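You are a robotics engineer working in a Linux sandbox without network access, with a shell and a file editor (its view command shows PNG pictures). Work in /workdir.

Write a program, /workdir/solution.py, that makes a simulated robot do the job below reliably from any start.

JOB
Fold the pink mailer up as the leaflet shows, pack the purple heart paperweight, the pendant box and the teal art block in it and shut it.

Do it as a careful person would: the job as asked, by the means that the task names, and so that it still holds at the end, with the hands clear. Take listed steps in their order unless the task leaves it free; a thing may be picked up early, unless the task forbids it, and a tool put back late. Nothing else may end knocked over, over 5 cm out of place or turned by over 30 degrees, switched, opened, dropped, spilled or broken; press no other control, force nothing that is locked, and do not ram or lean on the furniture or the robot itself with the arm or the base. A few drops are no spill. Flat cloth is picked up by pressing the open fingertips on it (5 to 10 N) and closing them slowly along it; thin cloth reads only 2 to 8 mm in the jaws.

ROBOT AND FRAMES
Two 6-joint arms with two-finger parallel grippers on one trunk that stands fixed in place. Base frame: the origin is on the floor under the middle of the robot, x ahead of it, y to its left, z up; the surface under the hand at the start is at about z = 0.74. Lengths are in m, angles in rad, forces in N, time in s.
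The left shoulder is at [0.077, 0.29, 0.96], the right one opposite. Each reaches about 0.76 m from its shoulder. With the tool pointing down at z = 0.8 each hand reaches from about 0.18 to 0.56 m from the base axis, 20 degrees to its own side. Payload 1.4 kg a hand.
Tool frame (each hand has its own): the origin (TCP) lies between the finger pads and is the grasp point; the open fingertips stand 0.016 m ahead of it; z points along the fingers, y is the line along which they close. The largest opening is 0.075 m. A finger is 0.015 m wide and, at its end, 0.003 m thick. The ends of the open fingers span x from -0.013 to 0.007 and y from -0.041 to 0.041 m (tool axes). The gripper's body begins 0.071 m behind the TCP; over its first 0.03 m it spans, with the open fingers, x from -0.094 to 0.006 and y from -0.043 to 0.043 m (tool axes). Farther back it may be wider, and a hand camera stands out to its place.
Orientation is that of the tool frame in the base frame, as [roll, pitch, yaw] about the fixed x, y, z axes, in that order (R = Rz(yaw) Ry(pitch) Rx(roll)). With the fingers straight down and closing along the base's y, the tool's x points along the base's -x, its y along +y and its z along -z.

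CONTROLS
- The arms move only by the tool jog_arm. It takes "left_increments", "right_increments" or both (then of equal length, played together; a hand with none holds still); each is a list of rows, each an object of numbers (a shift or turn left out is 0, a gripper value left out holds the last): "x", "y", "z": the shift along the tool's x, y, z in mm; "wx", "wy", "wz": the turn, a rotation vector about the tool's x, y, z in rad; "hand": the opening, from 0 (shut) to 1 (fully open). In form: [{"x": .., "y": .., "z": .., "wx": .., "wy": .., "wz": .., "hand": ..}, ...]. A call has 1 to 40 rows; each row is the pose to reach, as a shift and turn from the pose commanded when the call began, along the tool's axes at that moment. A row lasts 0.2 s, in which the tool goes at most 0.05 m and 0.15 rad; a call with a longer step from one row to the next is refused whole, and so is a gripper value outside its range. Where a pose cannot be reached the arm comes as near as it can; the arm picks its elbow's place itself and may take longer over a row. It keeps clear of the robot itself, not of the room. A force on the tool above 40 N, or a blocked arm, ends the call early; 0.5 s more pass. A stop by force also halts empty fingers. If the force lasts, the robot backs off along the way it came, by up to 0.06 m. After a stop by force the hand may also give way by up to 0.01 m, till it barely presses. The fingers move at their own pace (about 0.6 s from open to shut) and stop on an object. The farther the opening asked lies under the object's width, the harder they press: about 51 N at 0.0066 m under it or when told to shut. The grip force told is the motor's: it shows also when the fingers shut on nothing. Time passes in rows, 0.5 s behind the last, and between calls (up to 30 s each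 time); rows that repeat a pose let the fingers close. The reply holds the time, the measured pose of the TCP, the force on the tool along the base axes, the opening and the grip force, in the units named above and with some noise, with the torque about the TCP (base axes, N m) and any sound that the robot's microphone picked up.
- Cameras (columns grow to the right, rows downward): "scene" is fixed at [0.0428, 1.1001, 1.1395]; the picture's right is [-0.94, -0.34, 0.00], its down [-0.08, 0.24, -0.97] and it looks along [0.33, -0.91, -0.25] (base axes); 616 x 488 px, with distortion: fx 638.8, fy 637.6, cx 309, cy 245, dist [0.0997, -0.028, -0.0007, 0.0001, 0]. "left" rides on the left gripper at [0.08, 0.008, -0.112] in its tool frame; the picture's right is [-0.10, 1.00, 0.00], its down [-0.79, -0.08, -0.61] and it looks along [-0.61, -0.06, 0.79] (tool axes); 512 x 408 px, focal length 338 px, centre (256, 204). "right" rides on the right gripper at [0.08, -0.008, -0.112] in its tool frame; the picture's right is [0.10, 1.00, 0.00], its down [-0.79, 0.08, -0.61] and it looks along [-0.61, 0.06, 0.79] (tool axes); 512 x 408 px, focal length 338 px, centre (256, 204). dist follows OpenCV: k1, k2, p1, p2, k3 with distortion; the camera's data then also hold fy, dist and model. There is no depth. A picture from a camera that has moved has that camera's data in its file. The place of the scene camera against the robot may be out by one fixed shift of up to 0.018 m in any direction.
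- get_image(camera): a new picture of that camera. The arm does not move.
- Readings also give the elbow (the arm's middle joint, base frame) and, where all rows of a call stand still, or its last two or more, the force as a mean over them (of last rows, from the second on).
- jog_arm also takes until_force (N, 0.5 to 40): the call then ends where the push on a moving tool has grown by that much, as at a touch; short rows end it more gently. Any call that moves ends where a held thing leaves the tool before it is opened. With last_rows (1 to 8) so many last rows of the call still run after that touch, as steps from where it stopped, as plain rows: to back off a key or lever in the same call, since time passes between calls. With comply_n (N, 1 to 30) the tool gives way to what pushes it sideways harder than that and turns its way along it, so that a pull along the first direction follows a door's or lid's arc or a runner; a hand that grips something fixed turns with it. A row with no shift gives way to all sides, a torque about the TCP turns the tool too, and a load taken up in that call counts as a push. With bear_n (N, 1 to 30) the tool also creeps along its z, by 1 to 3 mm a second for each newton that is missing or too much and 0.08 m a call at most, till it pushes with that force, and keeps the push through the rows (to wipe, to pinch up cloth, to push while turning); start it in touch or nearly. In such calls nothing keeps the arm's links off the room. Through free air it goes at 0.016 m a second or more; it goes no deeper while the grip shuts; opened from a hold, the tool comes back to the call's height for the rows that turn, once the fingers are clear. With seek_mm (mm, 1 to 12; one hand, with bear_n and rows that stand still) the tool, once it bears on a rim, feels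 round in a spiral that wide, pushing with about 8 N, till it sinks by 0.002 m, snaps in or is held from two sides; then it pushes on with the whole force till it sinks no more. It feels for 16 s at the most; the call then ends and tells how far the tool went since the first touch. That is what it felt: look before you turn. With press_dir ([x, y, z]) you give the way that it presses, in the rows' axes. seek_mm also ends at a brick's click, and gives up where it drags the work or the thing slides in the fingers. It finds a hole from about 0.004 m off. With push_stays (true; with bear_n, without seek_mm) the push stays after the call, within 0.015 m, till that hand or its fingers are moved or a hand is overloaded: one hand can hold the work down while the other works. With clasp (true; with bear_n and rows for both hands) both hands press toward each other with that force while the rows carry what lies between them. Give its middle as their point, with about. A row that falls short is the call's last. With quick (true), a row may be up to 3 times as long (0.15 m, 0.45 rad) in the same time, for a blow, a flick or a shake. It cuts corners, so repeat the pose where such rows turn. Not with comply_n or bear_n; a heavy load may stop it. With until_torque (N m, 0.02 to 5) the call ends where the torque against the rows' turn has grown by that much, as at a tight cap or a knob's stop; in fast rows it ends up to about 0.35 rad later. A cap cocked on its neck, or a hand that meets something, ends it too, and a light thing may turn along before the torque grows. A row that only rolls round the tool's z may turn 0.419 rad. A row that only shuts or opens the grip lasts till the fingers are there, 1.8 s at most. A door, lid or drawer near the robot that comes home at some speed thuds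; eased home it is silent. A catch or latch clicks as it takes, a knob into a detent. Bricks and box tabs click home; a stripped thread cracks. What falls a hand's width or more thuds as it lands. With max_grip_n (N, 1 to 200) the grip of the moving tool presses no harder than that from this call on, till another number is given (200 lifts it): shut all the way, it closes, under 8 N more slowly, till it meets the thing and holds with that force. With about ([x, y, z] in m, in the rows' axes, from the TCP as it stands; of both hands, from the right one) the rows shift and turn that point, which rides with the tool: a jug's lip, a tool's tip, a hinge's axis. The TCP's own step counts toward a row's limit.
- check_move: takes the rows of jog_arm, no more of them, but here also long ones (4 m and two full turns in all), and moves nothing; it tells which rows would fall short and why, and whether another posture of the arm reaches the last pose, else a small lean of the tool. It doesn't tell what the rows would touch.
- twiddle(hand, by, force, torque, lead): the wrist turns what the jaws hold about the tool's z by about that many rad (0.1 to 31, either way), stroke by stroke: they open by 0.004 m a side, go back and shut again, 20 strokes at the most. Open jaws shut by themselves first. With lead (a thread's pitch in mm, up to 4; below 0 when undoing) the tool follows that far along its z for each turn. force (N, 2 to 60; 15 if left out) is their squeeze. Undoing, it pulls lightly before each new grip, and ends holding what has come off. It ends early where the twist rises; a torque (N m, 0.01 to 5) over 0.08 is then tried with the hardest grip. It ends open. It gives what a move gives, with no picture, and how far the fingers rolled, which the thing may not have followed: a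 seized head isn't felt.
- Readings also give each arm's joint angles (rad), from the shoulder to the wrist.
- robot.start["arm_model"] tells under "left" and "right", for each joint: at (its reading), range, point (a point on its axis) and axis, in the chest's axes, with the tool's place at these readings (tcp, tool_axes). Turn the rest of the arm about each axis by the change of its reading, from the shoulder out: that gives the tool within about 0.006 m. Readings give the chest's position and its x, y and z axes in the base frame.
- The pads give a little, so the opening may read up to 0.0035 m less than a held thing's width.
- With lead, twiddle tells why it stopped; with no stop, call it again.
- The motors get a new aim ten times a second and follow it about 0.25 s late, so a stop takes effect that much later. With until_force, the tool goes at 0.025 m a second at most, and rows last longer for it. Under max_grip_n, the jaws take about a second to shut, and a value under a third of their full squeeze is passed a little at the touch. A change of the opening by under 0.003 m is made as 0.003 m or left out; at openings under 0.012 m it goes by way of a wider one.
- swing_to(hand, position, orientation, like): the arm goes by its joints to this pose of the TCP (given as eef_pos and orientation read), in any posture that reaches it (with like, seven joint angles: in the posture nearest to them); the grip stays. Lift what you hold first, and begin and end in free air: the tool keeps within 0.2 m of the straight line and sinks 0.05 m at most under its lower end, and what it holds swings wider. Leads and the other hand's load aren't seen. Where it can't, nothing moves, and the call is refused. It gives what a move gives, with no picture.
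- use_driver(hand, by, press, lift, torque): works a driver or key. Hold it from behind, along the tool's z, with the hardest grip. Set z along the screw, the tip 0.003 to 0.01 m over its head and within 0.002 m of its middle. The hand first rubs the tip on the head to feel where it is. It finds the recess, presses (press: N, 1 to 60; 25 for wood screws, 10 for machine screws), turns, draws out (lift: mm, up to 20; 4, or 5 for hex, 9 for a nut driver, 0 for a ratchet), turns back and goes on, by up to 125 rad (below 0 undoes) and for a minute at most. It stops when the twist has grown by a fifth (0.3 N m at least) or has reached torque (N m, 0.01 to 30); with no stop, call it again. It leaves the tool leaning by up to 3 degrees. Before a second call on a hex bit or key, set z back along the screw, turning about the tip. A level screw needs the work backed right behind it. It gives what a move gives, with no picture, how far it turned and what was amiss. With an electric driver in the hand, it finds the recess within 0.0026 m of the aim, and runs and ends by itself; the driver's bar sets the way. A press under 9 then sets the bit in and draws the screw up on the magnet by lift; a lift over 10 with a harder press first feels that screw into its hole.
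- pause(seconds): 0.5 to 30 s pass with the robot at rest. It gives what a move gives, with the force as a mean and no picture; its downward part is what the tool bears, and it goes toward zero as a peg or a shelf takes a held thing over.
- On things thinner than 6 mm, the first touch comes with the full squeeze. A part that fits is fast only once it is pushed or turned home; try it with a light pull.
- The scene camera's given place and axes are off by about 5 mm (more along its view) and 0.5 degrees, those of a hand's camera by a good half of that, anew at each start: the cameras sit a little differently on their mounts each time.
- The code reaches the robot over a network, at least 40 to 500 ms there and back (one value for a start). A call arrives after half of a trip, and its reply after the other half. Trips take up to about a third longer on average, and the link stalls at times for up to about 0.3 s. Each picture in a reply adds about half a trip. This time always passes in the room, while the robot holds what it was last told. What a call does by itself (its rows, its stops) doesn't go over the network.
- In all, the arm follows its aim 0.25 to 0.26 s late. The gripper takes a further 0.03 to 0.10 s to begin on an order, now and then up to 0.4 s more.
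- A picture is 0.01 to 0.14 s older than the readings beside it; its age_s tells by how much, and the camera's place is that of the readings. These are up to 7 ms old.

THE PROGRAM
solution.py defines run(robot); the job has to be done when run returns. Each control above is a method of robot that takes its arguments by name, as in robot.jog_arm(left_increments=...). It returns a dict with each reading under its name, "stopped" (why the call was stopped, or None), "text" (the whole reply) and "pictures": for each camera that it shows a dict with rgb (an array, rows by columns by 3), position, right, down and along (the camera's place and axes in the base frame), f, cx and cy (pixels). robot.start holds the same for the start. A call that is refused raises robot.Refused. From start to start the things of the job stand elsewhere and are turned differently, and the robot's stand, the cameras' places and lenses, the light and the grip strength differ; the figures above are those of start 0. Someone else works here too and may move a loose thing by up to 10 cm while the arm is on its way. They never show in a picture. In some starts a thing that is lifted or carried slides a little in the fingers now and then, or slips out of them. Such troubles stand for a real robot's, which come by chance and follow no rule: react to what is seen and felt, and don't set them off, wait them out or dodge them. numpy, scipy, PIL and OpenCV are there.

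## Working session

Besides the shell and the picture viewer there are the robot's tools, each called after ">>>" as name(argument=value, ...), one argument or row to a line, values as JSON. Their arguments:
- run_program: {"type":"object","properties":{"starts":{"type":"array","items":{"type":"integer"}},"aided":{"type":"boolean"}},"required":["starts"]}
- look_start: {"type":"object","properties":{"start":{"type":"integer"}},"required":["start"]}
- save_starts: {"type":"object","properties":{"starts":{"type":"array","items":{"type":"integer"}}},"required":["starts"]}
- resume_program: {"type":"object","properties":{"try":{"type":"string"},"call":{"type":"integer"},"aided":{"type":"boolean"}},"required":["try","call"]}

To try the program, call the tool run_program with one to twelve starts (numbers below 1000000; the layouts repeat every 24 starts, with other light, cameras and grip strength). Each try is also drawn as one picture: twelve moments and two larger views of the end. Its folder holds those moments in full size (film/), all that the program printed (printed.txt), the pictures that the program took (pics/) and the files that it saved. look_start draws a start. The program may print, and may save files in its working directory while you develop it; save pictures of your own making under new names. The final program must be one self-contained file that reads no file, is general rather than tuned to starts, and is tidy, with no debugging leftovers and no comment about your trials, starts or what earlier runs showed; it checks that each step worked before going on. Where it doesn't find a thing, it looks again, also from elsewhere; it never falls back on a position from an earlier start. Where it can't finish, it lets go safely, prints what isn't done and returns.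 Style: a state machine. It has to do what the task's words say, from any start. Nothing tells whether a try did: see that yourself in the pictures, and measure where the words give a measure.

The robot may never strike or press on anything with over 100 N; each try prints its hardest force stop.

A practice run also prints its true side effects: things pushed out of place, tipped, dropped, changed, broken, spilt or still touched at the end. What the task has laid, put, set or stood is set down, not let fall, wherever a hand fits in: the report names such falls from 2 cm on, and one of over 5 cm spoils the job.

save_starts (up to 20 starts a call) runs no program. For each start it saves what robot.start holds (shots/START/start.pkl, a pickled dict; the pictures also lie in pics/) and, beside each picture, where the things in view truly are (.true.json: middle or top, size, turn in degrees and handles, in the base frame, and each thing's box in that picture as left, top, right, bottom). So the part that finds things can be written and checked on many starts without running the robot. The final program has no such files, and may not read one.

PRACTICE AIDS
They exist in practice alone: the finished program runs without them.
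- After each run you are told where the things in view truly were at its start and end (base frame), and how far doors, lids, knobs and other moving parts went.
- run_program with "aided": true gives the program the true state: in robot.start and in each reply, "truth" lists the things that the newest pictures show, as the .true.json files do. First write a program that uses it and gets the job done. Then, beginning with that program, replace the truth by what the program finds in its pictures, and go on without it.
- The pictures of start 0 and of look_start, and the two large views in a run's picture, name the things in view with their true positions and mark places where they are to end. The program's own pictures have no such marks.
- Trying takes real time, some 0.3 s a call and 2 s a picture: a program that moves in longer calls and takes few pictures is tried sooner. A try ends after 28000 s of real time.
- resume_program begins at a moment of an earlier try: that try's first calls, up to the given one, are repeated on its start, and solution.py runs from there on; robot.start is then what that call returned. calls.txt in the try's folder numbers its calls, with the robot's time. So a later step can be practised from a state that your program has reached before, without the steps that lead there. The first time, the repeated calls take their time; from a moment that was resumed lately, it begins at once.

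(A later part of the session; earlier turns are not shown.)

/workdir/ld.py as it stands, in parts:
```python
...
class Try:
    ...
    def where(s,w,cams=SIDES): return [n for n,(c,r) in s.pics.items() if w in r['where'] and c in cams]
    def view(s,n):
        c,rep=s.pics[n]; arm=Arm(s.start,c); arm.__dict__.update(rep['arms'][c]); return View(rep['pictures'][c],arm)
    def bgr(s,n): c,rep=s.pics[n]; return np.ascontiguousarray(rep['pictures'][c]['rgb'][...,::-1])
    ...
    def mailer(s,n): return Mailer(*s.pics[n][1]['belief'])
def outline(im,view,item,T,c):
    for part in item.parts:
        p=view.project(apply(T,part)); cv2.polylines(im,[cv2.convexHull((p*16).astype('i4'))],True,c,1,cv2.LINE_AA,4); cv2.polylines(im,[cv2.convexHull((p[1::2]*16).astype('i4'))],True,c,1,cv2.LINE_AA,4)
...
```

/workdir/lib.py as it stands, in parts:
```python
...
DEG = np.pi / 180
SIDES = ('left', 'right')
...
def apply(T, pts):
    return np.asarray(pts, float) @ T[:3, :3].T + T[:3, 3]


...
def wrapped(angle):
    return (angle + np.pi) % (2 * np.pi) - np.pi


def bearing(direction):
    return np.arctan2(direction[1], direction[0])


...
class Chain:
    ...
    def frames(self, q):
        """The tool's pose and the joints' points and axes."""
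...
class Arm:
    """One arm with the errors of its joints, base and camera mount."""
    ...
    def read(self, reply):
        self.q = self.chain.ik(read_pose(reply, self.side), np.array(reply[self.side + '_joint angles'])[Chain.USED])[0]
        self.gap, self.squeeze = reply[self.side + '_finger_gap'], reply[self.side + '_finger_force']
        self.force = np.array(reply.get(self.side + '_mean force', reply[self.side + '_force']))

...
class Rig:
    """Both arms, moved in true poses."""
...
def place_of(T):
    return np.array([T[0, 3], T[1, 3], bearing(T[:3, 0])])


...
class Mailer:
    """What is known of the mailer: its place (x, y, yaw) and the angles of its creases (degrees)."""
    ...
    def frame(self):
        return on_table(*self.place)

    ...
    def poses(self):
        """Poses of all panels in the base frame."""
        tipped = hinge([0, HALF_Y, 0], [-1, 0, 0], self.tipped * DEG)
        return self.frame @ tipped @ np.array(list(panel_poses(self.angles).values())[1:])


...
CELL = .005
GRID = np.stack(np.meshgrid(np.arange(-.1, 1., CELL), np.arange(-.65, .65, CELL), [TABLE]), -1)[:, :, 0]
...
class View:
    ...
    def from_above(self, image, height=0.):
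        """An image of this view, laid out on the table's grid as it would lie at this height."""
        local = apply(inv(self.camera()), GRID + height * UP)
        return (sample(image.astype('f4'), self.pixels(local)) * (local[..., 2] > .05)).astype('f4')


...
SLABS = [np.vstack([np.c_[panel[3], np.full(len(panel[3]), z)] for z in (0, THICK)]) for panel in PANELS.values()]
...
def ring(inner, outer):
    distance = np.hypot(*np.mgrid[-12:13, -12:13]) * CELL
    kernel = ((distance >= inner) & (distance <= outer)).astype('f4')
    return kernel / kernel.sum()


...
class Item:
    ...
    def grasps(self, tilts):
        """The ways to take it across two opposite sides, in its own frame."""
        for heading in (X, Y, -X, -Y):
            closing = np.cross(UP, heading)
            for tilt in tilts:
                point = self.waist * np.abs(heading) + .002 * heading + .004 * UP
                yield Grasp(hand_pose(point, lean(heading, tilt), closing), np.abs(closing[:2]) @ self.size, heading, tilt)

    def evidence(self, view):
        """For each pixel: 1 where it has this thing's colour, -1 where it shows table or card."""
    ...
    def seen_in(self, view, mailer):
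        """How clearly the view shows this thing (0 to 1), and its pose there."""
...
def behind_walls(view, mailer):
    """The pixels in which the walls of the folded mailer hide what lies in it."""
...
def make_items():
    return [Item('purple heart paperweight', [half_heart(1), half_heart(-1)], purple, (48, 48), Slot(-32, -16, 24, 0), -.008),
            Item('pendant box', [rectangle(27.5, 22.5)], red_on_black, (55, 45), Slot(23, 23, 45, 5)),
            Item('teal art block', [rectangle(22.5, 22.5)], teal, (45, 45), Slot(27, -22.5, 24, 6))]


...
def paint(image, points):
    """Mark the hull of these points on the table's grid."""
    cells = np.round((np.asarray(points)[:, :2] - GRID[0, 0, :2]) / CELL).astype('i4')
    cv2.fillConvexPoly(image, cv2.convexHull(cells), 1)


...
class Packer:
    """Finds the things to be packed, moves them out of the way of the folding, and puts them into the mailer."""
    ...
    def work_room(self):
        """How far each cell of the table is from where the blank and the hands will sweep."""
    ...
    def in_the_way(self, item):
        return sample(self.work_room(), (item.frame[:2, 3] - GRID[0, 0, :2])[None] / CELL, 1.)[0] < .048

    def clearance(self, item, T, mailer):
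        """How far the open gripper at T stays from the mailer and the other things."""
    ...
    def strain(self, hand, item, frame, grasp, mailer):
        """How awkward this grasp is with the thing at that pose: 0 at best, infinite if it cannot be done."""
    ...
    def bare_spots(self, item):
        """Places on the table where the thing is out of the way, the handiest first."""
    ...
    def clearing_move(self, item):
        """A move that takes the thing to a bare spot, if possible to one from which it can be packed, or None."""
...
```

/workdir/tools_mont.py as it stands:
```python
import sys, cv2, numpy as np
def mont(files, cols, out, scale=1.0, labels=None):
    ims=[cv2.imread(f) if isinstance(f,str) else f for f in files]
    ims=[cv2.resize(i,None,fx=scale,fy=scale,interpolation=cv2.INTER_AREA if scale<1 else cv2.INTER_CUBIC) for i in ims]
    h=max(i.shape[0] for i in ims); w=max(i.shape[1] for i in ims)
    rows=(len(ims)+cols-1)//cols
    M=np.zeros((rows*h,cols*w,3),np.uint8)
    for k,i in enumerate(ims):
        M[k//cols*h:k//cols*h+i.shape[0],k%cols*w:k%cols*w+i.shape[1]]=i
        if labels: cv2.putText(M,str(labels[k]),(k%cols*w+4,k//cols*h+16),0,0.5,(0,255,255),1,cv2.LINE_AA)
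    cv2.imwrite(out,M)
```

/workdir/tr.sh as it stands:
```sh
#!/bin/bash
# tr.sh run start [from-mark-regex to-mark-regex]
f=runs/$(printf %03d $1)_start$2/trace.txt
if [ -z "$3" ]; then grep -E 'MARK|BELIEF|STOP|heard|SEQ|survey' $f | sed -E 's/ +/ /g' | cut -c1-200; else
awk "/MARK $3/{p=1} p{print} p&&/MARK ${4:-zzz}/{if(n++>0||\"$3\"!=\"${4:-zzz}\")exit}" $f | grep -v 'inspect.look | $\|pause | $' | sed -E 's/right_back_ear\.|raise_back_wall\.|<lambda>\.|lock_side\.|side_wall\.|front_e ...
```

```bash
cd /workdir && ./tr.sh 71 5 front1 left_front_ear2
```

```text
MARK front1 118
 119 135 front_wall.hold_down.press | |r [12 27 12] d[0 1 3] g0.0/32 F2
 120 136 front_wall.hold_down.press | |r [14 25 2] d[ 2 -1 -1] g0.0/32 F17
 121 138 front_wall.hold_down.press | |r [13 22 0] d[ 1 -4 -3] g0.0/32 F21
 122 140 front_wall.pry | |l [ -48 -117 6] d[ 0 -1 0] g0.0/41 F1
 123 142 front_wall.pry | |l [ -48 -118 0] d[ 0 -1 0] g0.0/41 F15
 124 143 front_wall.pry | M=413,4,-92,t0 STOP stopped in row 5 (right hand): the force on the tool passed its limit at 40 N (the readings are from after the stop); the co
 125 144 withdraw.free | |r [12 23 2] d[0 0 0] g0.0/0 F5
 126 145 withdraw.free | M=412,3,-92,t0 |r [60 36 46] d[ 4 -6 -7] g0.0/0 F1
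 127 146 withdraw.free | |l [ -50 -113 1] d[0 0 0] g0.0/41 F1
 128 148 withdraw.free | |l [ -66 -108 65] d[ 3 3 -3] g0.0/41 F1
 129 151 inspect.rest | |r [166 -68 216] d[-2 -3 1] g74.9/0 F1
 130 153 inspect.rest | |l [-159 -69 214] d[ 2 2 -1] g74.5/0 F1
 # BELIEF [410. 4. -92.] tip=0 [[241, 303, 69], [616, 188, 12], [425, -365, -10]] cpu 2
MARK front2 132
 133 159 front_wall.hold_down.press | |r [19 22 3] d[ 7 -4 -6] g0.0/41 F2
 134 160 front_wall.hold_down.press | |r [17 19 0] d[ 5 -7 -3] g0.0/41 F23
 135 161 front_wall.hold_down.press | |r [17 19 0] d[ 5 -7 -3] g0.0/41 F20
 136 164 front_wall.pry | |l [ -46 -108 8] d[2 8 2] g0.0/35 F1
 137 165 front_wall.pry | |l [ -47 -109 3] d[1 7 3] g0.0/35 F20
 138 167 front_wall.pry | |l [-38 -63 11] d[10 48 8] g0.0/35 F1
 139 168 front_wall.pry | |l [-36 -57 25] d[12 51 4] g0.0/35 F1
 140 170 front_wall.pry | |l [ -47 -119 28] d[ 2 4 -2] g0.0/35 F2
 141 171 front_wall.pry | |l [ -47 -111 8] d[1 5 2] g0.0/35 F2
 142 172 front_wall.pry | |l [ -48 -112 1] d[0 5 1] g0.0/35 F13
 143 174 front_wall.pry | M=413,4,-93,t0 |l [ -52 -111 1] d[-4 1 0] g0.0/35 F8
 144 176 front_wall.pry | F=19 M=415,5,-94,t0 |l [ -55 -105 22] d[-7 4 3] g0.0/35 F10
 146 182 front_wall.pry | F=28 |l [ -55 -100 30] d[-7 4 1] g0.0/35 F11
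 148 188 front_wall.pry | F=11 |l [ -47 -119 29] d[ 1 5 -1] g0.0/35 F2
 149 189 front_wall.fold | |l [ -46 -114 2] d[2 6 1] g0.0/35 F1
 150 191 front_wall.fold | |l [ -46 -107 3] d[2 3 2] g0.0/35 F9
 151 196 front_wall.fold | F=148 feL=-27 feR=-27 M=415,5,-95,t0 |l [-41 -10 29] d[7 0 8] g0.0/35 F24
 152 207 front_wall.fold.pause | F=154 feL=-54 feR=-54
 153 210 front_wall.fold | F=91 feL=-29 feR=-29 |l [-45 -72 77] d[3 6 0] g0.0/35 F1
 154 212 front_wall.leave_floor | |r [123 -11 110] d[ 1 -2 -3] g0.0/41 F2
 155 215 inspect.rest | |r [170 -65 214] d[-1 -1 -1] g74.9/0 F1
 156 218 inspect.rest | |l [-156 -71 218] d[2 2 3] g74.5/0 F2
 # BELIEF [412. 6. -94.] front=98 tip=0 [[240, 302, 66], [615, 189, -168], [425, -365, -10]] cpu 2
MARK left_back_ear1 158
 159 223 handle.hold_down.press | |r [68 71 4] d[ 8 -4 -5] g0.0/40 F1
 160 224 handle.hold_down.press | |r [66 67 1] d[ 6 -8 -2] g0.0/40 F23
 161 225 handle.hold_down.press | |r [65 68 1] d[ 5 -7 -2] g0.0/40 F19
 162 228 handle.pry | |l [-136 83 13] d[2 8 7] g0.0/35 F2
 163 230 handle.pry | |l [-137 80 3] d[0 5 3] g0.0/36 F6
 164 231 handle.pry | |l [-133 78 4] d[0 3 1] g0.0/36 F7
 165 233 handle.pry | beL=27 |l [-128 78 24] d[3 3 8] g0.0/36 F8
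 167 238 handle.pry | beL=36 |l [-124 78 31] d[4 3 7] g0.0/36 F8
 169 245 handle.pry | beL=16 |l [-145 80 34] d[0 5 4] g0.0/35 F3
 170 246 handle.fold | |l [-141 81 8] d[1 6 7] g0.0/36 F1
 171 248 handle.fold | |l [-132 82 7] d[-1 7 6] g0.0/35 F6
 172 253 handle.fold | beL=159 |l [-52 77 18] d[2 1 3] g0.0/36 F2
 174 267 handle.fold | beL=96 |l [-108 81 67] d[1 6 1] g0.0/35 F1
 175 269 handle.leave_floor | |r [174 37 112] d[ 4 -3 -1] g0.0/41 F2
 176 271 inspect.rest | |r [174 -60 215] d[-1 -2 0] g74.9/0 F1
 177 274 inspect.rest | |l [-152 -80 215] d[1 2 0] g74.9/0 F3
 # BELIEF [412. 6. -94.] front=98 back earL=95 tip=0 [[241, 302, 67], [614, 188, 12], [425, -365, -10]] cpu 3
MARK back1 179
 180 280 hold_down.press | |r [36 -2 5] d[ 6 -2 -4] g0.0/36 F1
 181 281 hold_down.press | |r [35 -3 2] d[ 5 -3 -1] g0.0/36 F20
 182 282 hold_down.press | |r [35 -4 2] d[ 5 -4 -1] g0.0/36 F15
 183 285 ratchet.hold_back_wall.pinch | |l [-80 83 68] d[5 6 6] g35.0/0 F3
 184 286 ratchet.hold_back_wall.pinch | |l [-82 89 35] d[3 5 7] g35.0/0 F2
 185 288 ratchet.hold_back_wall.pinch.grip | beL=91 |l [-85 89 32] d[0 5 4] g2.1/53 F1
 186 291 ratchet.hold_back_wall.turn_back_wall | B=40 M=415,6,-95,t0 |l [-85 64 46] d[0 4 3] g2.1/53 F12
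 187 299 ratchet.pause | M=416,6,-95,t0
 188 301 ratchet.drop_back_wall.turn_back_wall | B=19 |l [-85 78 41] d[0 4 4] g2.1/54 F3
 189 302 ratchet.drop_back_wall.let_go.grip | |l [-85 79 41] d[0 4 4] g30.1/0 F1
 190 303 ratchet.drop_back_wall.let_go | |l [-82 63 70] d[3 7 3] g30.1/0 F2
 191 305 ratchet.hold_back_wall.pinch | |l [-84 76 78] d[1 5 7] g35.0/0 F3
 192 306 ratchet.hold_back_wall.pinch | |l [-83 81 44] d[2 6 8] g35.0/0 F2
 193 308 ratchet.hold_back_wall.pinch.grip | |l [-85 82 42] d[0 6 6] g2.1/48 F1
 194 311 ratchet.hold_back_wall.turn_back_wall | B=63 |l [-86 49 50] d[-1 5 7] g2.1/49 F15
 196 321 ratchet.drop_back_wall.turn_back_wall | B=33 M=417,7,-96,t0 |l [-86 74 49] d[-1 8 7] g2.1/49 F2
 197 322 ratchet.drop_back_wall.let_go.grip | B=31 |l [-85 71 47] d[0 6 5] g30.1/0 F0
 198 323 ratchet.drop_back_wall.let_go | |l [-84 58 77] d[1 6 3] g30.1/0 F2
 199 325 ratchet.hold_back_wall.pinch | |l [-83 70 82] d[2 6 6] g35.0/0 F3
 200 326 ratchet.hold_back_wall.pinch | |l [-84 72 49] d[1 5 8] g35.0/0 F0
 201 328 ratchet.hold_back_wall.pinch.grip | |l [-85 72 48] d[0 5 7] g2.1/54 F2
 202 331 ratchet.hold_back_wall.turn_back_wall | B=80 |l [-86 36 43] d[-1 4 4] g2.1/53 F10
 204 341 ratchet.drop_back_wall.turn_back_wall | B=44 M=418,7,-96,t0 |l [-86 64 50] d[-1 6 6] g2.1/53 F3
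 205 342 ratchet.drop_back_wall.let_go.grip | B=41 |l [-85 64 50] d[0 6 6] g30.1/0 F0
 206 343 ratchet.drop_back_wall.let_go | |l [-86 54 80] d[-1 5 3] g30.1/0 F1
 207 344 free | |l [-84 57 83] d[1 4 3] g30.1/0 F2
 208 346 free | |l [-85 36 149] d[0 3 2] g30.1/0 F1
 209 348 leave_floor | |r [144 -36 111] d[ 4 -1 -2] g0.0/36 F1
 210 350 inspect.rest | |r [173 -57 215] d[-3 1 0] g74.9/0 F2
 211 353 inspect.rest | |l [-153 -79 216] d[0 3 1] g74.9/0 F1
 # BELIEF [415. 8. -96.] front=99 back=43 tip=0 [[241, 302, 70], [614, 190, 15], [425, -365, -10]] cpu 3
MARK right_back_ear1 213
 214 359 ear.hold_front_wall.pinch | |l [-82 -35 89] d[2 3 4] g35.0/0 F2
 215 360 ear.hold_front_wall.pinch | |l [-43 -40 45] d[2 6 6] g35.0/0 F2
 216 362 ear.hold_front_wall.pinch.grip | F=97 M=423,7,-96,t0 |l [-43 -40 44] d[2 6 4] g2.4/53 F1
 217 363 ear.hold_front_wall | F=89 |l [-43 -46 44] d[2 6 4] g2.4/53 F12
 218 366 ear | |r [151 87 11] d[ 7 -4 0] g0.0/39 F2
 219 372 ear | beR=132 B=30 M=423,9,-95,t0 |r [60 52 34] d[ 5 -4 -3] g0.0/39 F3
 221 384 ear | beR=78 |r [123 29 91] d[ 4 -3 -3] g0.0/39 F2
 222 387 ear.rest | B=35 |r [178 -56 214] d[-1 -1 -1] g74.9/0 F1
 223 388 ear.free | M=426,8,-96,t0 |l [-44 -44 44] d[0 2 0] g2.4/53 F2
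 224 389 ear.free.grip | |l [-42 -42 45] d[1 4 2] g22.4/0 F1
 225 390 ear.free | |l [-89 -44 95] d[ 0 3 -1] g22.4/0 F2
 226 391 inspect.rest | |r [178 -57 214] d[-1 -1 -1] g74.9/0 F0
 227 394 inspect.rest | |l [-148 -87 217] d[1 2 2] g74.9/0 F3
 # BELIEF [423. 8. -95.] front=94 back=36 front earR=-3 back earR=78 front earL=-7 tip=0 [[240, 303, 72], [614, 188, 14], [425, -365, -10]] cpu 4
MARK right_front_ear1 229
 230 401 ear.hold_front_wall.pinch | |l [-84 -44 89] d[-1 2 3] g35.0/0 F3
 231 402 ear.hold_front_wall.pinch | |l [-44 -43 44] d[1 6 4] g35.0/0 F0
 232 404 ear.hold_front_wall.pinch.grip | F=92 M=431,9,-96,t0 |l [-44 -43 43] d[1 6 3] g2.4/53 F0
 233 405 ear.hold_front_wall | F=89 |l [-44 -45 42] d[1 6 2] g2.4/53 F11
 234 408 ear | |r [148 -76 38] d[ 5 -3 2] g0.0/34 F0
 235 414 ear | feR=158 M=430,8,-96,t0 |r [ 66 -36 31] d[11 5 -6] g0.0/34 F5
 236 424 ear.pause | M=430,9,-96,t0
 237 426 ear | feR=94 |r [125 -24 82] d[ 6 -4 -5] g0.0/34 F1
 238 428 ear.rest | M=430,8,-96,t0 |r [178 -64 215] d[-2 1 0] g74.9/0 F1
 239 429 ear.free | M=433,8,-96,t0 |l [-44 -44 43] d[0 2 1] g2.4/53 F1
 240 430 ear.free.grip | F=87 M=434,8,-96,t0 |l [-44 -42 44] d[0 4 2] g22.4/0 F0
 241 432 ear.free | |l [-90 -44 97] d[0 3 2] g22.4/0 F1
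 242 433 inspect.rest | |r [178 -64 216] d[-2 1 1] g74.9/0 F1
 243 436 inspect.rest | |l [-148 -92 216] d[1 2 1] g74.9/0 F1
 # BELIEF [431. 10. -96.] back=38 back earR=76 front earL=-15 tip=0 [[240, 303, 70], [613, 187, 12], [425, -365, -10]] cpu 4
MARK left_front_ear1 245
 246 442 ear.hold_front_wall.pinch | |r [ 89 -48 84] d[ 5 -1 -1] g35.0/0 F1
 247 443 ear.hold_front_wall.pinch | |r [ 51 -54 36] d[ 6 -5 -4] g35.0/0 F1
 248 445 ear.hold_front_wall.pinch.grip | F=93 M=431,8,-96,t0 |r [ 51 -53 35] d[ 6 -4 -4] g2.4/53 F1
 249 446 ear.hold_front_wall | F=90 |r [ 49 -54 35] d[ 4 -3 -5] g2.4/53 F12
 250 450 ear | |l [-137 -73 39] d[1 5 3] g0.0/40 F0
 251 456 ear | feL=-33 M=432,7,-96,t0 |l [-54 -37 39] d[1 4 3] g0.0/40 F2
 253 468 ear | |l [-119 -16 86] d[1 4 0] g0.0/41 F2
 254 470 ear.rest | |l [-146 -104 215] d[ 0 -1 0] g74.9/0 F0
 255 471 ear.free | M=433,9,-96,t0 |r [ 47 -54 36] d[-2 0 1] g2.4/54 F3
 256 472 ear.free.grip | |r [ 52 -55 34] d[ 2 -1 -2] g22.7/0 F1
 257 474 ear.free | |r [ 96 -56 86] d[ 3 -3 -4] g22.7/0 F2
 258 476 inspect.rest | |r [181 -71 214] d[-2 0 -1] g74.9/0 F1
 259 477 inspect.rest | |l [-145 -104 216] d[0 0 1] g74.9/0 F0
 # BELIEF [430. 9. -95.] back=38 front earR=96 back earR=78 front earL=-4 tip=0 [[241, 301, 73], [614, 187, 14], [425, -365, -10]] cpu 4
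MARK left_front_ear2 261
```

```bash
cd /workdir && cat > tmp/g1.py <<'E'
from ld import *
np.set_printoptions(precision=2, suppress=True, linewidth=200)
def torque(arm,q):
    T, points, axes = arm.chain.frames(q)
    centres = np.vstack([(points[1:5] + points[2:]) / 2, apply(T, [-.044, 0, -.095])])
    t=np.zeros(6)
    for j in range(1, 5):
        lever = arm.MASS[j - 1:] @ (centres[j - 1:] - points[j]); t[j] = 9.81 * (axes[j, 1] * lever[0] - axes[j, 0] * lever[1])
    return t
import matplotlib; 
E
cat > tmp/g1.py <<'E'
from ld import *
np.set_printoptions(precision=2, suppress=True, linewidth=200)
def torque(arm,q):
    T, points, axes = arm.chain.frames(q)
    centres = np.vstack([(points[1:5] + points[2:]) / 2, apply(T, [-.044, 0, -.095])])
    t=np.zeros(6)
    for j in range(1, 5):
        lever = arm.MASS[j - 1:] @ (centres[j - 1:] - points[j]); t[j] = 9.81 * (axes[j, 1] * lever[0] - axes[j, 0] * lever[1])
    return t
for k in (1,5,14):
    t=Try(71,k)
    for side in SIDES:
        arm=Arm(t.start,side); D=[];TQ=[];S=[]; prev=None
        for n,kw,rep in t.log[1:]:
            if n=='get_image': continue
            arm.read(rep)
            if n=='swing_to' and kw['hand']==side and not rep['stopped']:
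                aim=np.delete(kw['like'],2); D.append((arm.q-aim)/DEG); TQ.append(torque(arm,aim)); S.append(np.sign(aim-prev)*(np.abs(aim-prev)>.03))
            prev=arm.q.copy()
        D,TQ,S=map(np.array,(D,TQ,S))
        print(k,side,len(D),'mean',D.mean(0),'sd',D.std(0))
        for j in range(6):
            A=np.c_[np.ones(len(D)),TQ[:,j],S[:,j]]; c=np.linalg.lstsq(A,D[:,j],rcond=None)[0]
            print('    j',j+1,'const,torque,dir',c,'res %.2f'%(D[:,j]-A@c).std(),'torque range',np.round([TQ[:,j].min(),TQ[:,j].max()],1))
E
./py tmp/g1.py
```

```text
Traceback (most recent call last):
  File "/workdir/tmp/g1.py", line 18, in <module>
    aim=np.delete(kw['like'],2); D.append((arm.q-aim)/DEG); TQ.append(torque(arm,aim)); S.append(np.sign(aim-prev)*(np.abs(aim-prev)>.03))
                                                                                                         ~~~^~~~~
TypeError: unsupported operand type(s) for -: 'float' and 'NoneType'
```

```bash
cd /workdir && sed -i 's/prev=None/prev=arm.q.copy()/' tmp/g1.py && ./py tmp/g1.py
```

```text
1 left 31 mean [ 0.01 -0.    0.   -0.11  0.07 -0.07] sd [0.07 0.23 0.32 0.35 0.27 0.34]
    j 1 const,torque,dir [ 0.    0.   -0.02] res 0.07 torque range [0. 0.]
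    j 2 const,torque,dir [-0.11  0.02 -0.15] res 0.19 torque range [ 3.9 11.4]
    j 3 const,torque,dir [ 5.07 -1.07 -0.16] res 0.27 torque range [4.5 5.1]
    j 4 const,torque,dir [-0.36  0.79 -0.13] res 0.23 torque range [0.2 0.7]
    j 5 const,torque,dir [ 0.07  0.12 -0.24] res 0.17 torque range [-0.2  0.3]
    j 6 const,torque,dir [-0.02  0.   -0.29] res 0.18 torque range [0. 0.]
1 right 28 mean [-0.01 -0.02  0.01 -0.11  0.06 -0.03] sd [0.09 0.2  0.2  0.25 0.3  0.25]
    j 1 const,torque,dir [-0.02  0.   -0.04] res 0.08 torque range [0. 0.]
    j 2 const,torque,dir [-0.03 -0.   -0.14] res 0.13 torque range [ 4.  10.7]
    j 3 const,torque,dir [ 1.84 -0.39 -0.14] res 0.15 torque range [4.4 4.9]
    j 4 const,torque,dir [-0.1   0.04 -0.19] res 0.16 torque range [0.1 0.6]
    j 5 const,torque,dir [ 0.08  1.51 -0.19] res 0.17 torque range [-0.2  0.2]
    j 6 const,torque,dir [ 0.03  0.   -0.24] res 0.11 torque range [0. 0.]
5 left 21 mean [ 0.01  0.01 -0.05 -0.11  0.1   0.01] sd [0.07 0.2  0.19 0.28 0.18 0.26]
    j 1 const,torque,dir [ 0.01  0.   -0.01] res 0.07 torque range [0. 0.]
    j 2 const,torque,dir [-0.07  0.01 -0.16] res 0.14 torque range [4.  9.4]
    j 3 const,torque,dir [ 1.54 -0.35 -0.12] res 0.16 torque range [4.1 5. ]
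    j 4 const,torque,dir [-0.03 -0.17 -0.23] res 0.18 torque range [-0.   0.6]
    j 5 const,torque,dir [ 0.06  0.86 -0.08] res 0.15 torque range [-0.   0.3]
    j 6 const,torque,dir [ 0.02  0.   -0.21] res 0.16 torque range [0. 0.]
5 right 23 mean [-0.05 -0.03  0.03 -0.33  0.02 -0.13] sd [0.09 0.2  0.21 0.92 0.23 0.31]
    j 1 const,torque,dir [-0.05  0.   -0.01] res 0.09 torque range [0. 0.]
    j 2 const,torque,dir [-0.04 -0.   -0.15] res 0.13 torque range [ 3.8 10.8]
    j 3 const,torque,dir [ 1.38 -0.29 -0.17] res 0.13 torque range [4.1 4.9]
    j 4 const,torque,dir [-0.87  1.83 -0.2 ] res 0.80 torque range [0.1 0.7]
    j 5 const,torque,dir [ 0.    0.37 -0.19] res 0.14 torque range [-0.1  0.3]
    j 6 const,torque,dir [-0.1   0.   -0.24] res 0.20 torque range [0. 0.]
14 left 18 mean [ 0.02  0.01  0.01 -0.04  0.11  0.02] sd [0.08 0.25 0.37 0.33 0.21 0.25]
    j 1 const,torque,dir [ 0.02  0.   -0.02] res 0.08 torque range [0. 0.]
    j 2 const,torque,dir [ 0.09 -0.01 -0.17] res 0.17 torque range [ 3.9 10.8]
    j 3 const,torque,dir [ 6.63 -1.42 -0.16] res 0.29 torque range [4.5 4.9]
    j 4 const,torque,dir [-0.29  0.78 -0.15] res 0.21 torque range [0.1 0.6]
    j 5 const,torque,dir [ 0.1   0.85 -0.14] res 0.13 torque range [-0.2  0.2]
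    j 6 const,torque,dir [ 0.02  0.   -0.22] res 0.12 torque range [0. 0.]
14 right 24 mean [ 0.04  0.07 -0.13  0.03  0.11  0.02] sd [0.09 0.22 0.24 0.22 0.2  0.23]
    j 1 const,torque,dir [ 0.04  0.   -0.03] res 0.08 torque range [0. 0.]
    j 2 const,torque,dir [-0.01  0.   -0.18] res 0.14 torque range [ 4.  10.9]
    j 3 const,torque,dir [ 1.18 -0.28 -0.17] res 0.17 torque range [4.5 4.9]
    j 4 const,torque,dir [-0.15  0.64 -0.14] res 0.11 torque range [0.1 0.6]
    j 5 const,torque,dir [ 0.13  0.72 -0.14] res 0.13 torque range [-0.2  0.2]
    j 6 const,torque,dir [ 0.07  0.   -0.19] res 0.13 torque range [0. 0.]
```

```bash
cd /workdir && cat > tmp/g2.py <<'E'
from ld import *
t=Try(sys.argv[1],sys.argv[2])
for n,kw,rep in t.log[1:]:
    if int(sys.argv[3])<=rep['n']<=int(sys.argv[4]) and n!='get_image':
        print(rep['n'],rep['where'][-25:],{k:v for k,v in rep.items() if 'force' in k and 'finger' not in k}, rep['stopped'])
E
./py tmp/g2.py 71 5 119 126;  ./py tmp/g2.py 71 5 133 145; ./py tmp/g2.py 71 1 141 152
```

```text
119 ront_wall.hold_down.press {'left_force': [0.5, -0.2, -0.4], 'right_force': [1.5, 0.5, 1.1]} None
120 ront_wall.hold_down.press {'left_force': [0.5, -0.6, 0.6], 'right_force': [1.6, -0.5, 16.7]} None
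121 ront_wall.hold_down.press {'left_force': [0.3, 0.3, 0.8], 'right_force': [4.4, -1.6, 20.1]} None
122 front_wall.stand_up.pry {'left_force': [0.2, 0.6, 1.0], 'right_force': [4.7, -0.1, 18.4]} None
123 front_wall.stand_up.pry {'left_force': [-1.3, 1.7, 14.7], 'right_force': [4.9, -1.1, 17.8]} None
124 front_wall.stand_up.pry {'left_force': [0.7, -1.3, 2.8], 'right_force': [2.2, -0.7, 4.3]} stopped in row 5 (right hand): the force on the tool passed its limit at 40 N (the readings are from after the stop); the commanded pose is now the measured one
125 withdraw.free {'left_force': [0.2, 0.0, 3.1], 'left_mean force': [-0.09, -0.64, 1.82], 'right_force': [0.8, -1.1, 5.4], 'right_mean force': [0.39, -0.86, 4.98]} None
126 withdraw.free {'left_force': [-0.2, -1.0, 3.7], 'right_force': [1.2, -0.3, -0.4]} None
133 ront_wall.hold_down.press {'left_force': [0.1, 0.0, -1.6], 'right_force': [-1.4, -1.3, 1.2]} None
134 ront_wall.hold_down.press {'left_force': [-0.6, -0.2, -0.1], 'right_force': [2.6, -1.3, 22.8]} None
135 ront_wall.hold_down.press {'left_force': [-0.4, 0.1, -1.1], 'right_force': [6.5, -1.5, 18.4]} None
136 front_wall.stand_up.pry {'left_force': [0.2, 0.3, 1.1], 'right_force': [4.4, -1.4, 18.0]} None
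137 front_wall.stand_up.pry {'left_force': [-2.0, 1.2, 20.1], 'right_force': [4.8, -1.4, 17.0]} None
138 front_wall.stand_up.pry {'left_force': [0.7, -0.5, 0.6], 'right_force': [5.1, -0.7, 18.6]} None
139 front_wall.stand_up.pry {'left_force': [-0.5, 0.6, 0.6], 'right_force': [4.6, -1.2, 17.6]} None
140 front_wall.stand_up.pry {'left_force': [1.5, -0.2, -0.3], 'right_force': [6.4, -1.8, 20.5]} None
141 front_wall.stand_up.pry {'left_force': [-0.5, 0.6, 1.3], 'right_force': [6.2, -1.3, 18.4]} None
142 front_wall.stand_up.pry {'left_force': [-0.8, 0.5, 13.3], 'right_force': [5.5, -1.0, 18.8]} None
143 front_wall.stand_up.pry {'left_force': [-7.4, -1.2, 3.8], 'right_force': [6.6, -2.1, 17.1]} None
144 front_wall.stand_up.pry {'left_force': [-9.4, 3.9, -1.3], 'right_force': [7.2, -2.3, 18.3]} None
145 t_wall.stand_up.pry.pause {'left_force': [-9.4, 3.0, -0.9], 'left_mean force': [-9.15, 3.07, -0.81], 'right_force': [6.0, -0.9, 17.3], 'right_mean force': [6.12, -1.58, 18.28]} None
142 ront_wall.hold_down.press {'left_force': [-0.1, 0.7, 0.5], 'right_force': [-0.2, -0.2, -0.4]} None
143 ront_wall.hold_down.press {'left_force': [0.4, 0.3, 0.3], 'right_force': [0.3, -2.1, 22.0]} None
144 ront_wall.hold_down.press {'left_force': [0.2, 0.4, 0.1], 'right_force': [4.7, -2.2, 18.7]} None
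145 front_wall.stand_up.pry {'left_force': [-1.0, 0.5, 1.0], 'right_force': [5.4, -2.0, 17.5]} None
146 front_wall.stand_up.pry {'left_force': [0.9, -0.4, 9.8], 'right_force': [4.6, -3.2, 18.2]} None
147 front_wall.stand_up.pry {'left_force': [-9.3, 2.3, 2.3], 'right_force': [5.1, -2.8, 19.3]} None
148 front_wall.stand_up.pry {'left_force': [-8.2, 2.5, -2.5], 'right_force': [4.9, -1.1, 17.6]} None
149 t_wall.stand_up.pry.pause {'left_force': [-6.8, 1.4, -0.4], 'left_mean force': [-6.59, 1.67, -1.48], 'right_force': [4.8, -3.1, 17.7], 'right_mean force': [5.07, -2.59, 18.08]} None
150 front_wall.stand_up.pry {'left_force': [-2.8, 3.1, 0.7], 'right_force': [3.4, -2.3, 19.8]} None
151 t_wall.stand_up.pry.pause {'left_force': [1.2, 0.6, 0.1], 'left_mean force': [-0.55, 0.02, -0.09], 'right_force': [4.7, -3.0, 18.3], 'right_mean force': [4.61, -2.56, 18.86]} None
152 front_wall.stand_up.pry {'left_force': [0.3, -0.6, -0.2], 'right_force': [4.6, -3.2, 19.3]} None
```

```bash
cd /workdir && cat tmp/i4.py; ./tr.sh 71 14; cat > tmp/i5.py <<'E'
from ld import *
t=Try(71,1); ns=[n for n in t.where('inspect') if n>425][:2]; ims=[]
items=make_items()
for n in ns:
    v=t.view(n); m=t.mailer(n); im=t.bgr(n).copy()
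    for it in items:
        ev=it.evidence(v); mine, ground = (v.from_above(image, it.HEIGHT) for image in (it.colour(v) * (ev > 0), ev < -.6))
        alone = cv2.filter2D(mine, -1, ring(0, .018)) * cv2.filter2D(ground, -1, ring(.04, .055))
        c,T=it.seen_in(v,m); print(n,it.name,round(alone.max(),2),round(c,2), None if T is None else np.round(place_of(T)/[.001,.001,DEG]))
        if T is not None: outline(im,v,it,T,(0,255,255))
    ims+=[cv2.resize(im,None,fx=1.5,fy=1.5), cv2.resize(np.dstack([((ev*~behind_walls(v,m)+1)*127).astype('u1')]*3),None,fx=1.5,fy=1.5)]
mont(ims,2,'tmp/m1.png',1)
E
./py tmp/i5.py
```

```text
from ld import *
from multiprocessing import Pool
cv2.setNumThreads(1)
def one(a):
    t=Try(*a); out=[]; T={}
    for n,(c,rep) in t.pics.items():
        T.update(t.truth(n))
        if c=='scene' or 'tour' in rep['where'] or 'sight' in rep['where'] or 'carry' in rep['where']: continue
        v=t.view(n); m=t.mailer(n); s=''
        for it,o,per,off in zip(make_items(),(45,90,0),(360,180,90),(.0089,0,0)):
            q,P=it.seen_in(v,m); tr=T.get(it.name)
            if P is None or q<.3 or tr is None: continue
            c0=np.array(tr['centre'][:2])+off*np.array([-np.sin(tr['yaw']*DEG),np.cos(tr['yaw']*DEG)]); dy=(bearing(P[:3,0])/DEG-tr['yaw']-o+per/2)%per-per/2
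            s+=f" {it.name[:2]}{q:.2f}{np.round((P[:2,3]-c0)*1e3).astype(int)}{dy:.0f}"
        if s: out.append(f'{n}{c[0]}'+s)
    return f'{a}: '+' |'.join(out)
r=int(sys.argv[1])
with Pool(2) as p:
    for s in p.imap(one,[(r,int(k)) for k in sys.argv[2:]]): print(s[:1500])
MARK find_mailer1 0
 # survey 20 [2. 6. 4. 5. 4. 4. 2. 3. 3. 4. 4. 4. 2. 3. 7. 3. 8. 3. 3. 2.] [array([-1. , 0. , 0.7, 0.5, -1.5, 0.1, 0.5, -0.9, 0.6, 0.7, 0.1, -0.1, -0.6, -0.1, 0.5, -0.4, 0.7, 1.1]), array([-0.7, 0.1, 
 # BELIEF [464. 12. 123.] tip=0 [None, [680, 104, 44], None] cpu 6
MARK find_things_to_pack1 48
 # BELIEF [463. 14. 123.] tip=0 [[428, 222, -124], [681, 104, 44], [471, -488, 79]] cpu 2
MARK move_heart1 72
 # BELIEF [463. 14. 123.] tip=0 [[428, 222, -124], [681, 104, -137], [471, -488, 79]] cpu 1
MARK move_heart2 80
 # BELIEF [464. 14. 123.] tip=0 [[428, 222, -124], [681, 105, 44], [471, -488, 79]] cpu 1
MARK move_heart3 88
 # BELIEF [464. 13. 123.] tip=0 [[428, 222, -124], [681, 105, -134], [471, -488, 79]] cpu 1
MARK move_heart4 96
 # BELIEF [464. 12. 123.] tip=0 [[428, 222, -124], [681, 105, 42], [471, -488, 79]] cpu 1
MARK move_heart5 104
 # BELIEF [463. 12. 123.] tip=0 [[428, 222, -124], [680, 103, 44], [471, -488, 79]] cpu 1
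MARK end 116
SEQ find_mailer find_things_to_pack move_heart move_heart move_heart move_heart move_heart
426 purple heart paperweight 0.87 0.18 [443. -28. 124.]
426 pendant box 0.82 0.59 [447. -24.  92.]
426 teal art block 0.0 0.0 None
442 purple heart paperweight 0.79 0.18 [ 442.  -20. -160.]
442 pendant box 0.85 0.38 [446. -25.  90.]
442 teal art block 0.41 0.21 [398. -14.  17.]
```

View /workdir/tmp/m1.png

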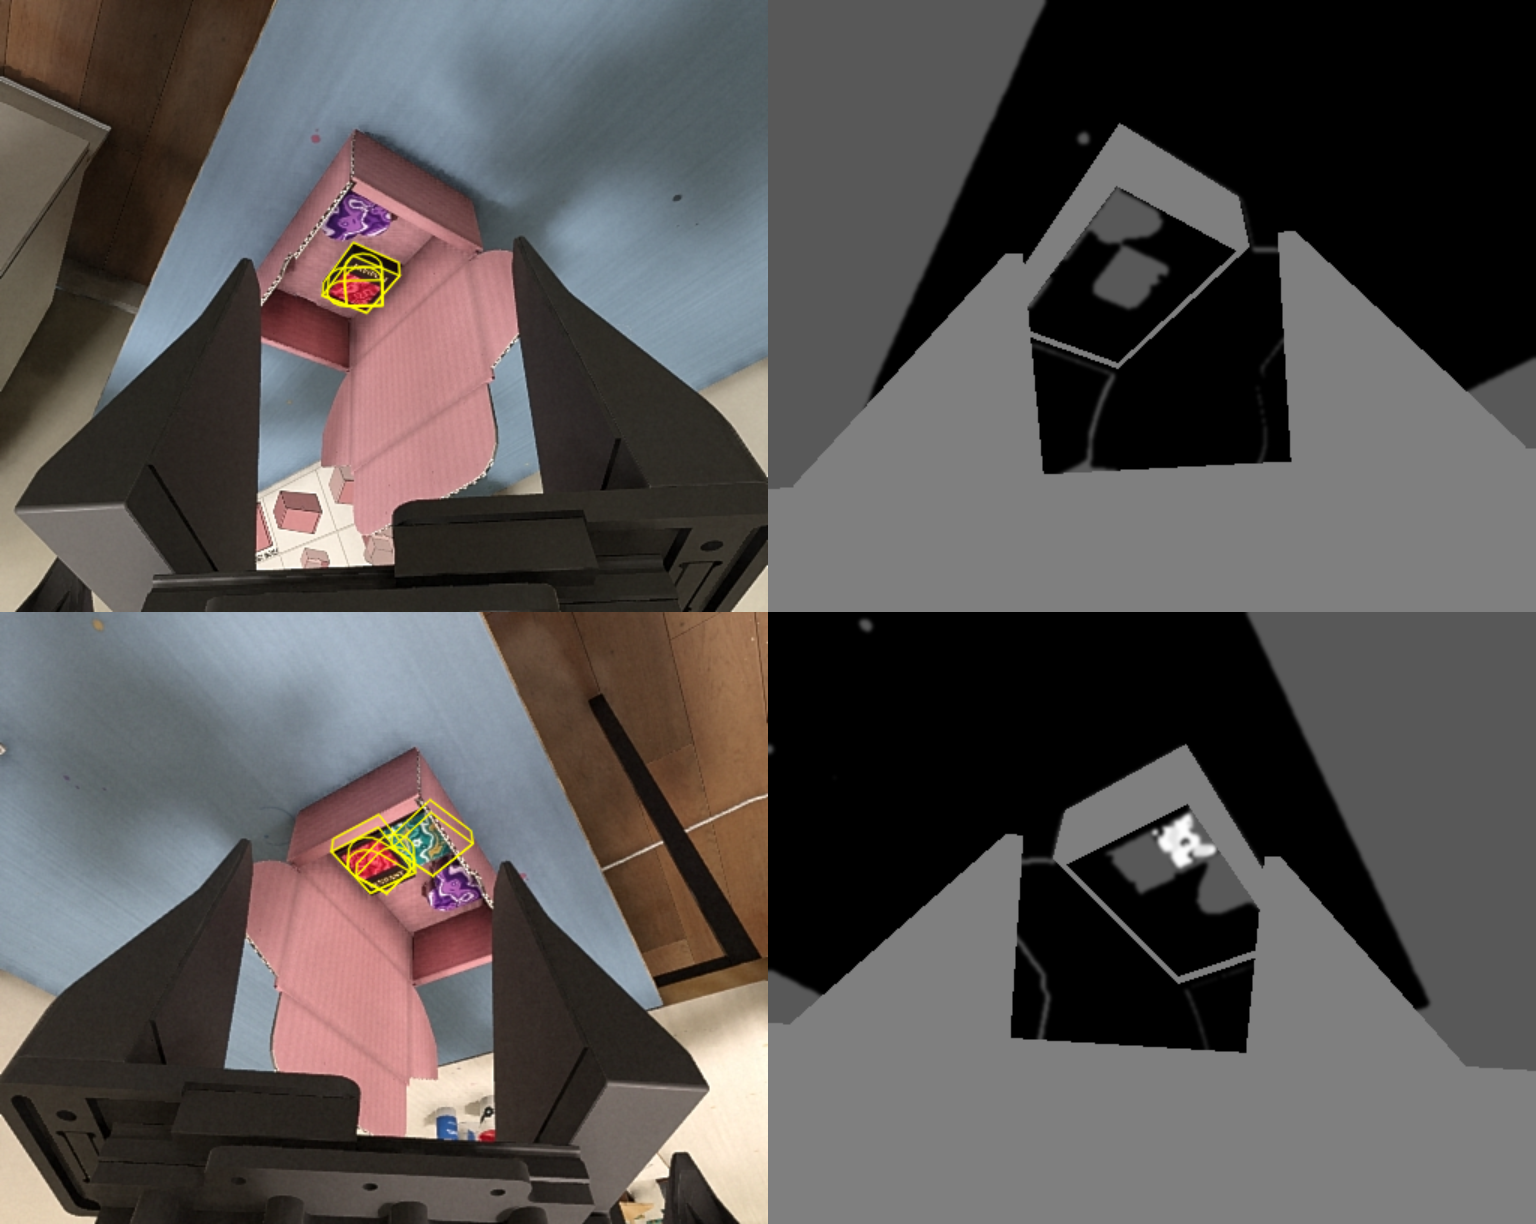

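```bash
cd /workdir && cat > tmp/p4.py <<'E'
from ld import *
import zlib
t=Try(sys.argv[1],sys.argv[2]); mk=t.marks[sys.argv[3]]; st=mk['state']
class R: start=t.start
rig=Rig(R)
for s in SIDES: rig[s].__dict__.update(mk['arms'][s])
m=Mailer(st['place'],st['angles']); items=make_items(); P=Packer(rig,m,items)
for i,(f,p) in zip(items,st['items']): i.frame,i.packed=f,p
P.table=np.frombuffer(zlib.decompress(st['table']),bool).reshape(P.table.shape).astype('f4')
im=np.zeros(P.table.shape+(3,),'u1'); im[P.table>0]=(160,100,50); im[P.work_room()<.001]+=np.array([0,40,60],'u1')
b=np.zeros(P.table.shape,'u1')
for T,slab in zip(m.poses(),SLABS): paint(b,apply(T,slab))
im[b>0]=(200,150,255)
for it in items:
    if it.frame is None: continue
    b=np.zeros(P.table.shape,'u1'); paint(b,apply(it.frame,np.vstack(it.parts))); im[b>0]=(0,255,255)
    if it.packed: continue
    print(it.name,'in way',P.in_the_way(it),'spots',len(P.bare_spots(it)))
    print('  ',[(h.tag,int(bearing(it.frame[:3,:3]@g.heading)/DEG),g.tilt,round(P.strain(h,it,it.frame,g,m),1),round(P.clearance(it,it.frame@g.pose,m)*1e3)) for h in P.hands for g in it.grasps([24,12,35,45]) if abs(wrapped(bearing(it.frame[:3,:3]@g.heading)-bearing(it.frame[:3,3]-h.arm.chain.point[0])))<100*DEG and (h.tag=='L')==(it.frame[1,3]>0)])
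    mv=P.clearing_move(it); print('  ',mv and np.round(place_of(mv.goal)/[.001,.001,DEG]))
for s in P.bare_spots(items[0]): im[tuple(np.round((s[:2]-GRID[0,0,:2])/CELL).astype(int)[::-1])]=(0,255,0)
cv2.imwrite('tmp/m1.png',cv2.resize(im.transpose(1,0,2)[::-1,::-1],None,fx=3,fy=3,interpolation=0))
E
./py tmp/p4.py 71 14 move_heart1
```

```text
purple heart paperweight in way True spots 460
   [('L', -33, 24, np.float64(0.9), 1), ('L', -33, 12, np.float64(1.3), 1), ('L', -33, 35, np.float64(1.2), 1), ('L', -33, 45, np.float64(1.5), 1), ('L', 56, 24, 0.0, 29), ('L', 56, 12, 0.3, 30), ('L', 56, 35, 0.3, 26), ('L', 56, 45, np.float64(0.6), 14)]
   None
pendant box in way True spots 500
   [('L', 44, 24, inf, 67), ('L', 44, 12, inf, 94), ('L', 44, 35, inf, 40), ('L', 44, 45, inf, 14), ('L', -46, 24, inf, 65), ('L', -46, 12, inf, 65), ('L', -46, 35, inf, 63), ('L', -46, 45, 0.5, 62)]
   [650. 190.  79.]
teal art block in way False spots 551
   [('R', -101, 24, inf, 178), ('R', -101, 12, inf, 209), ('R', -101, 35, inf, 155), ('R', -101, 45, inf, 140), ('R', -11, 24, 0.0, 239), ('R', -11, 12, 0.3, 239), ('R', -11, 35, 0.3, 239), ('R', -11, 45, 0.5, 234)]
   [ 380. -485.   60.]
```

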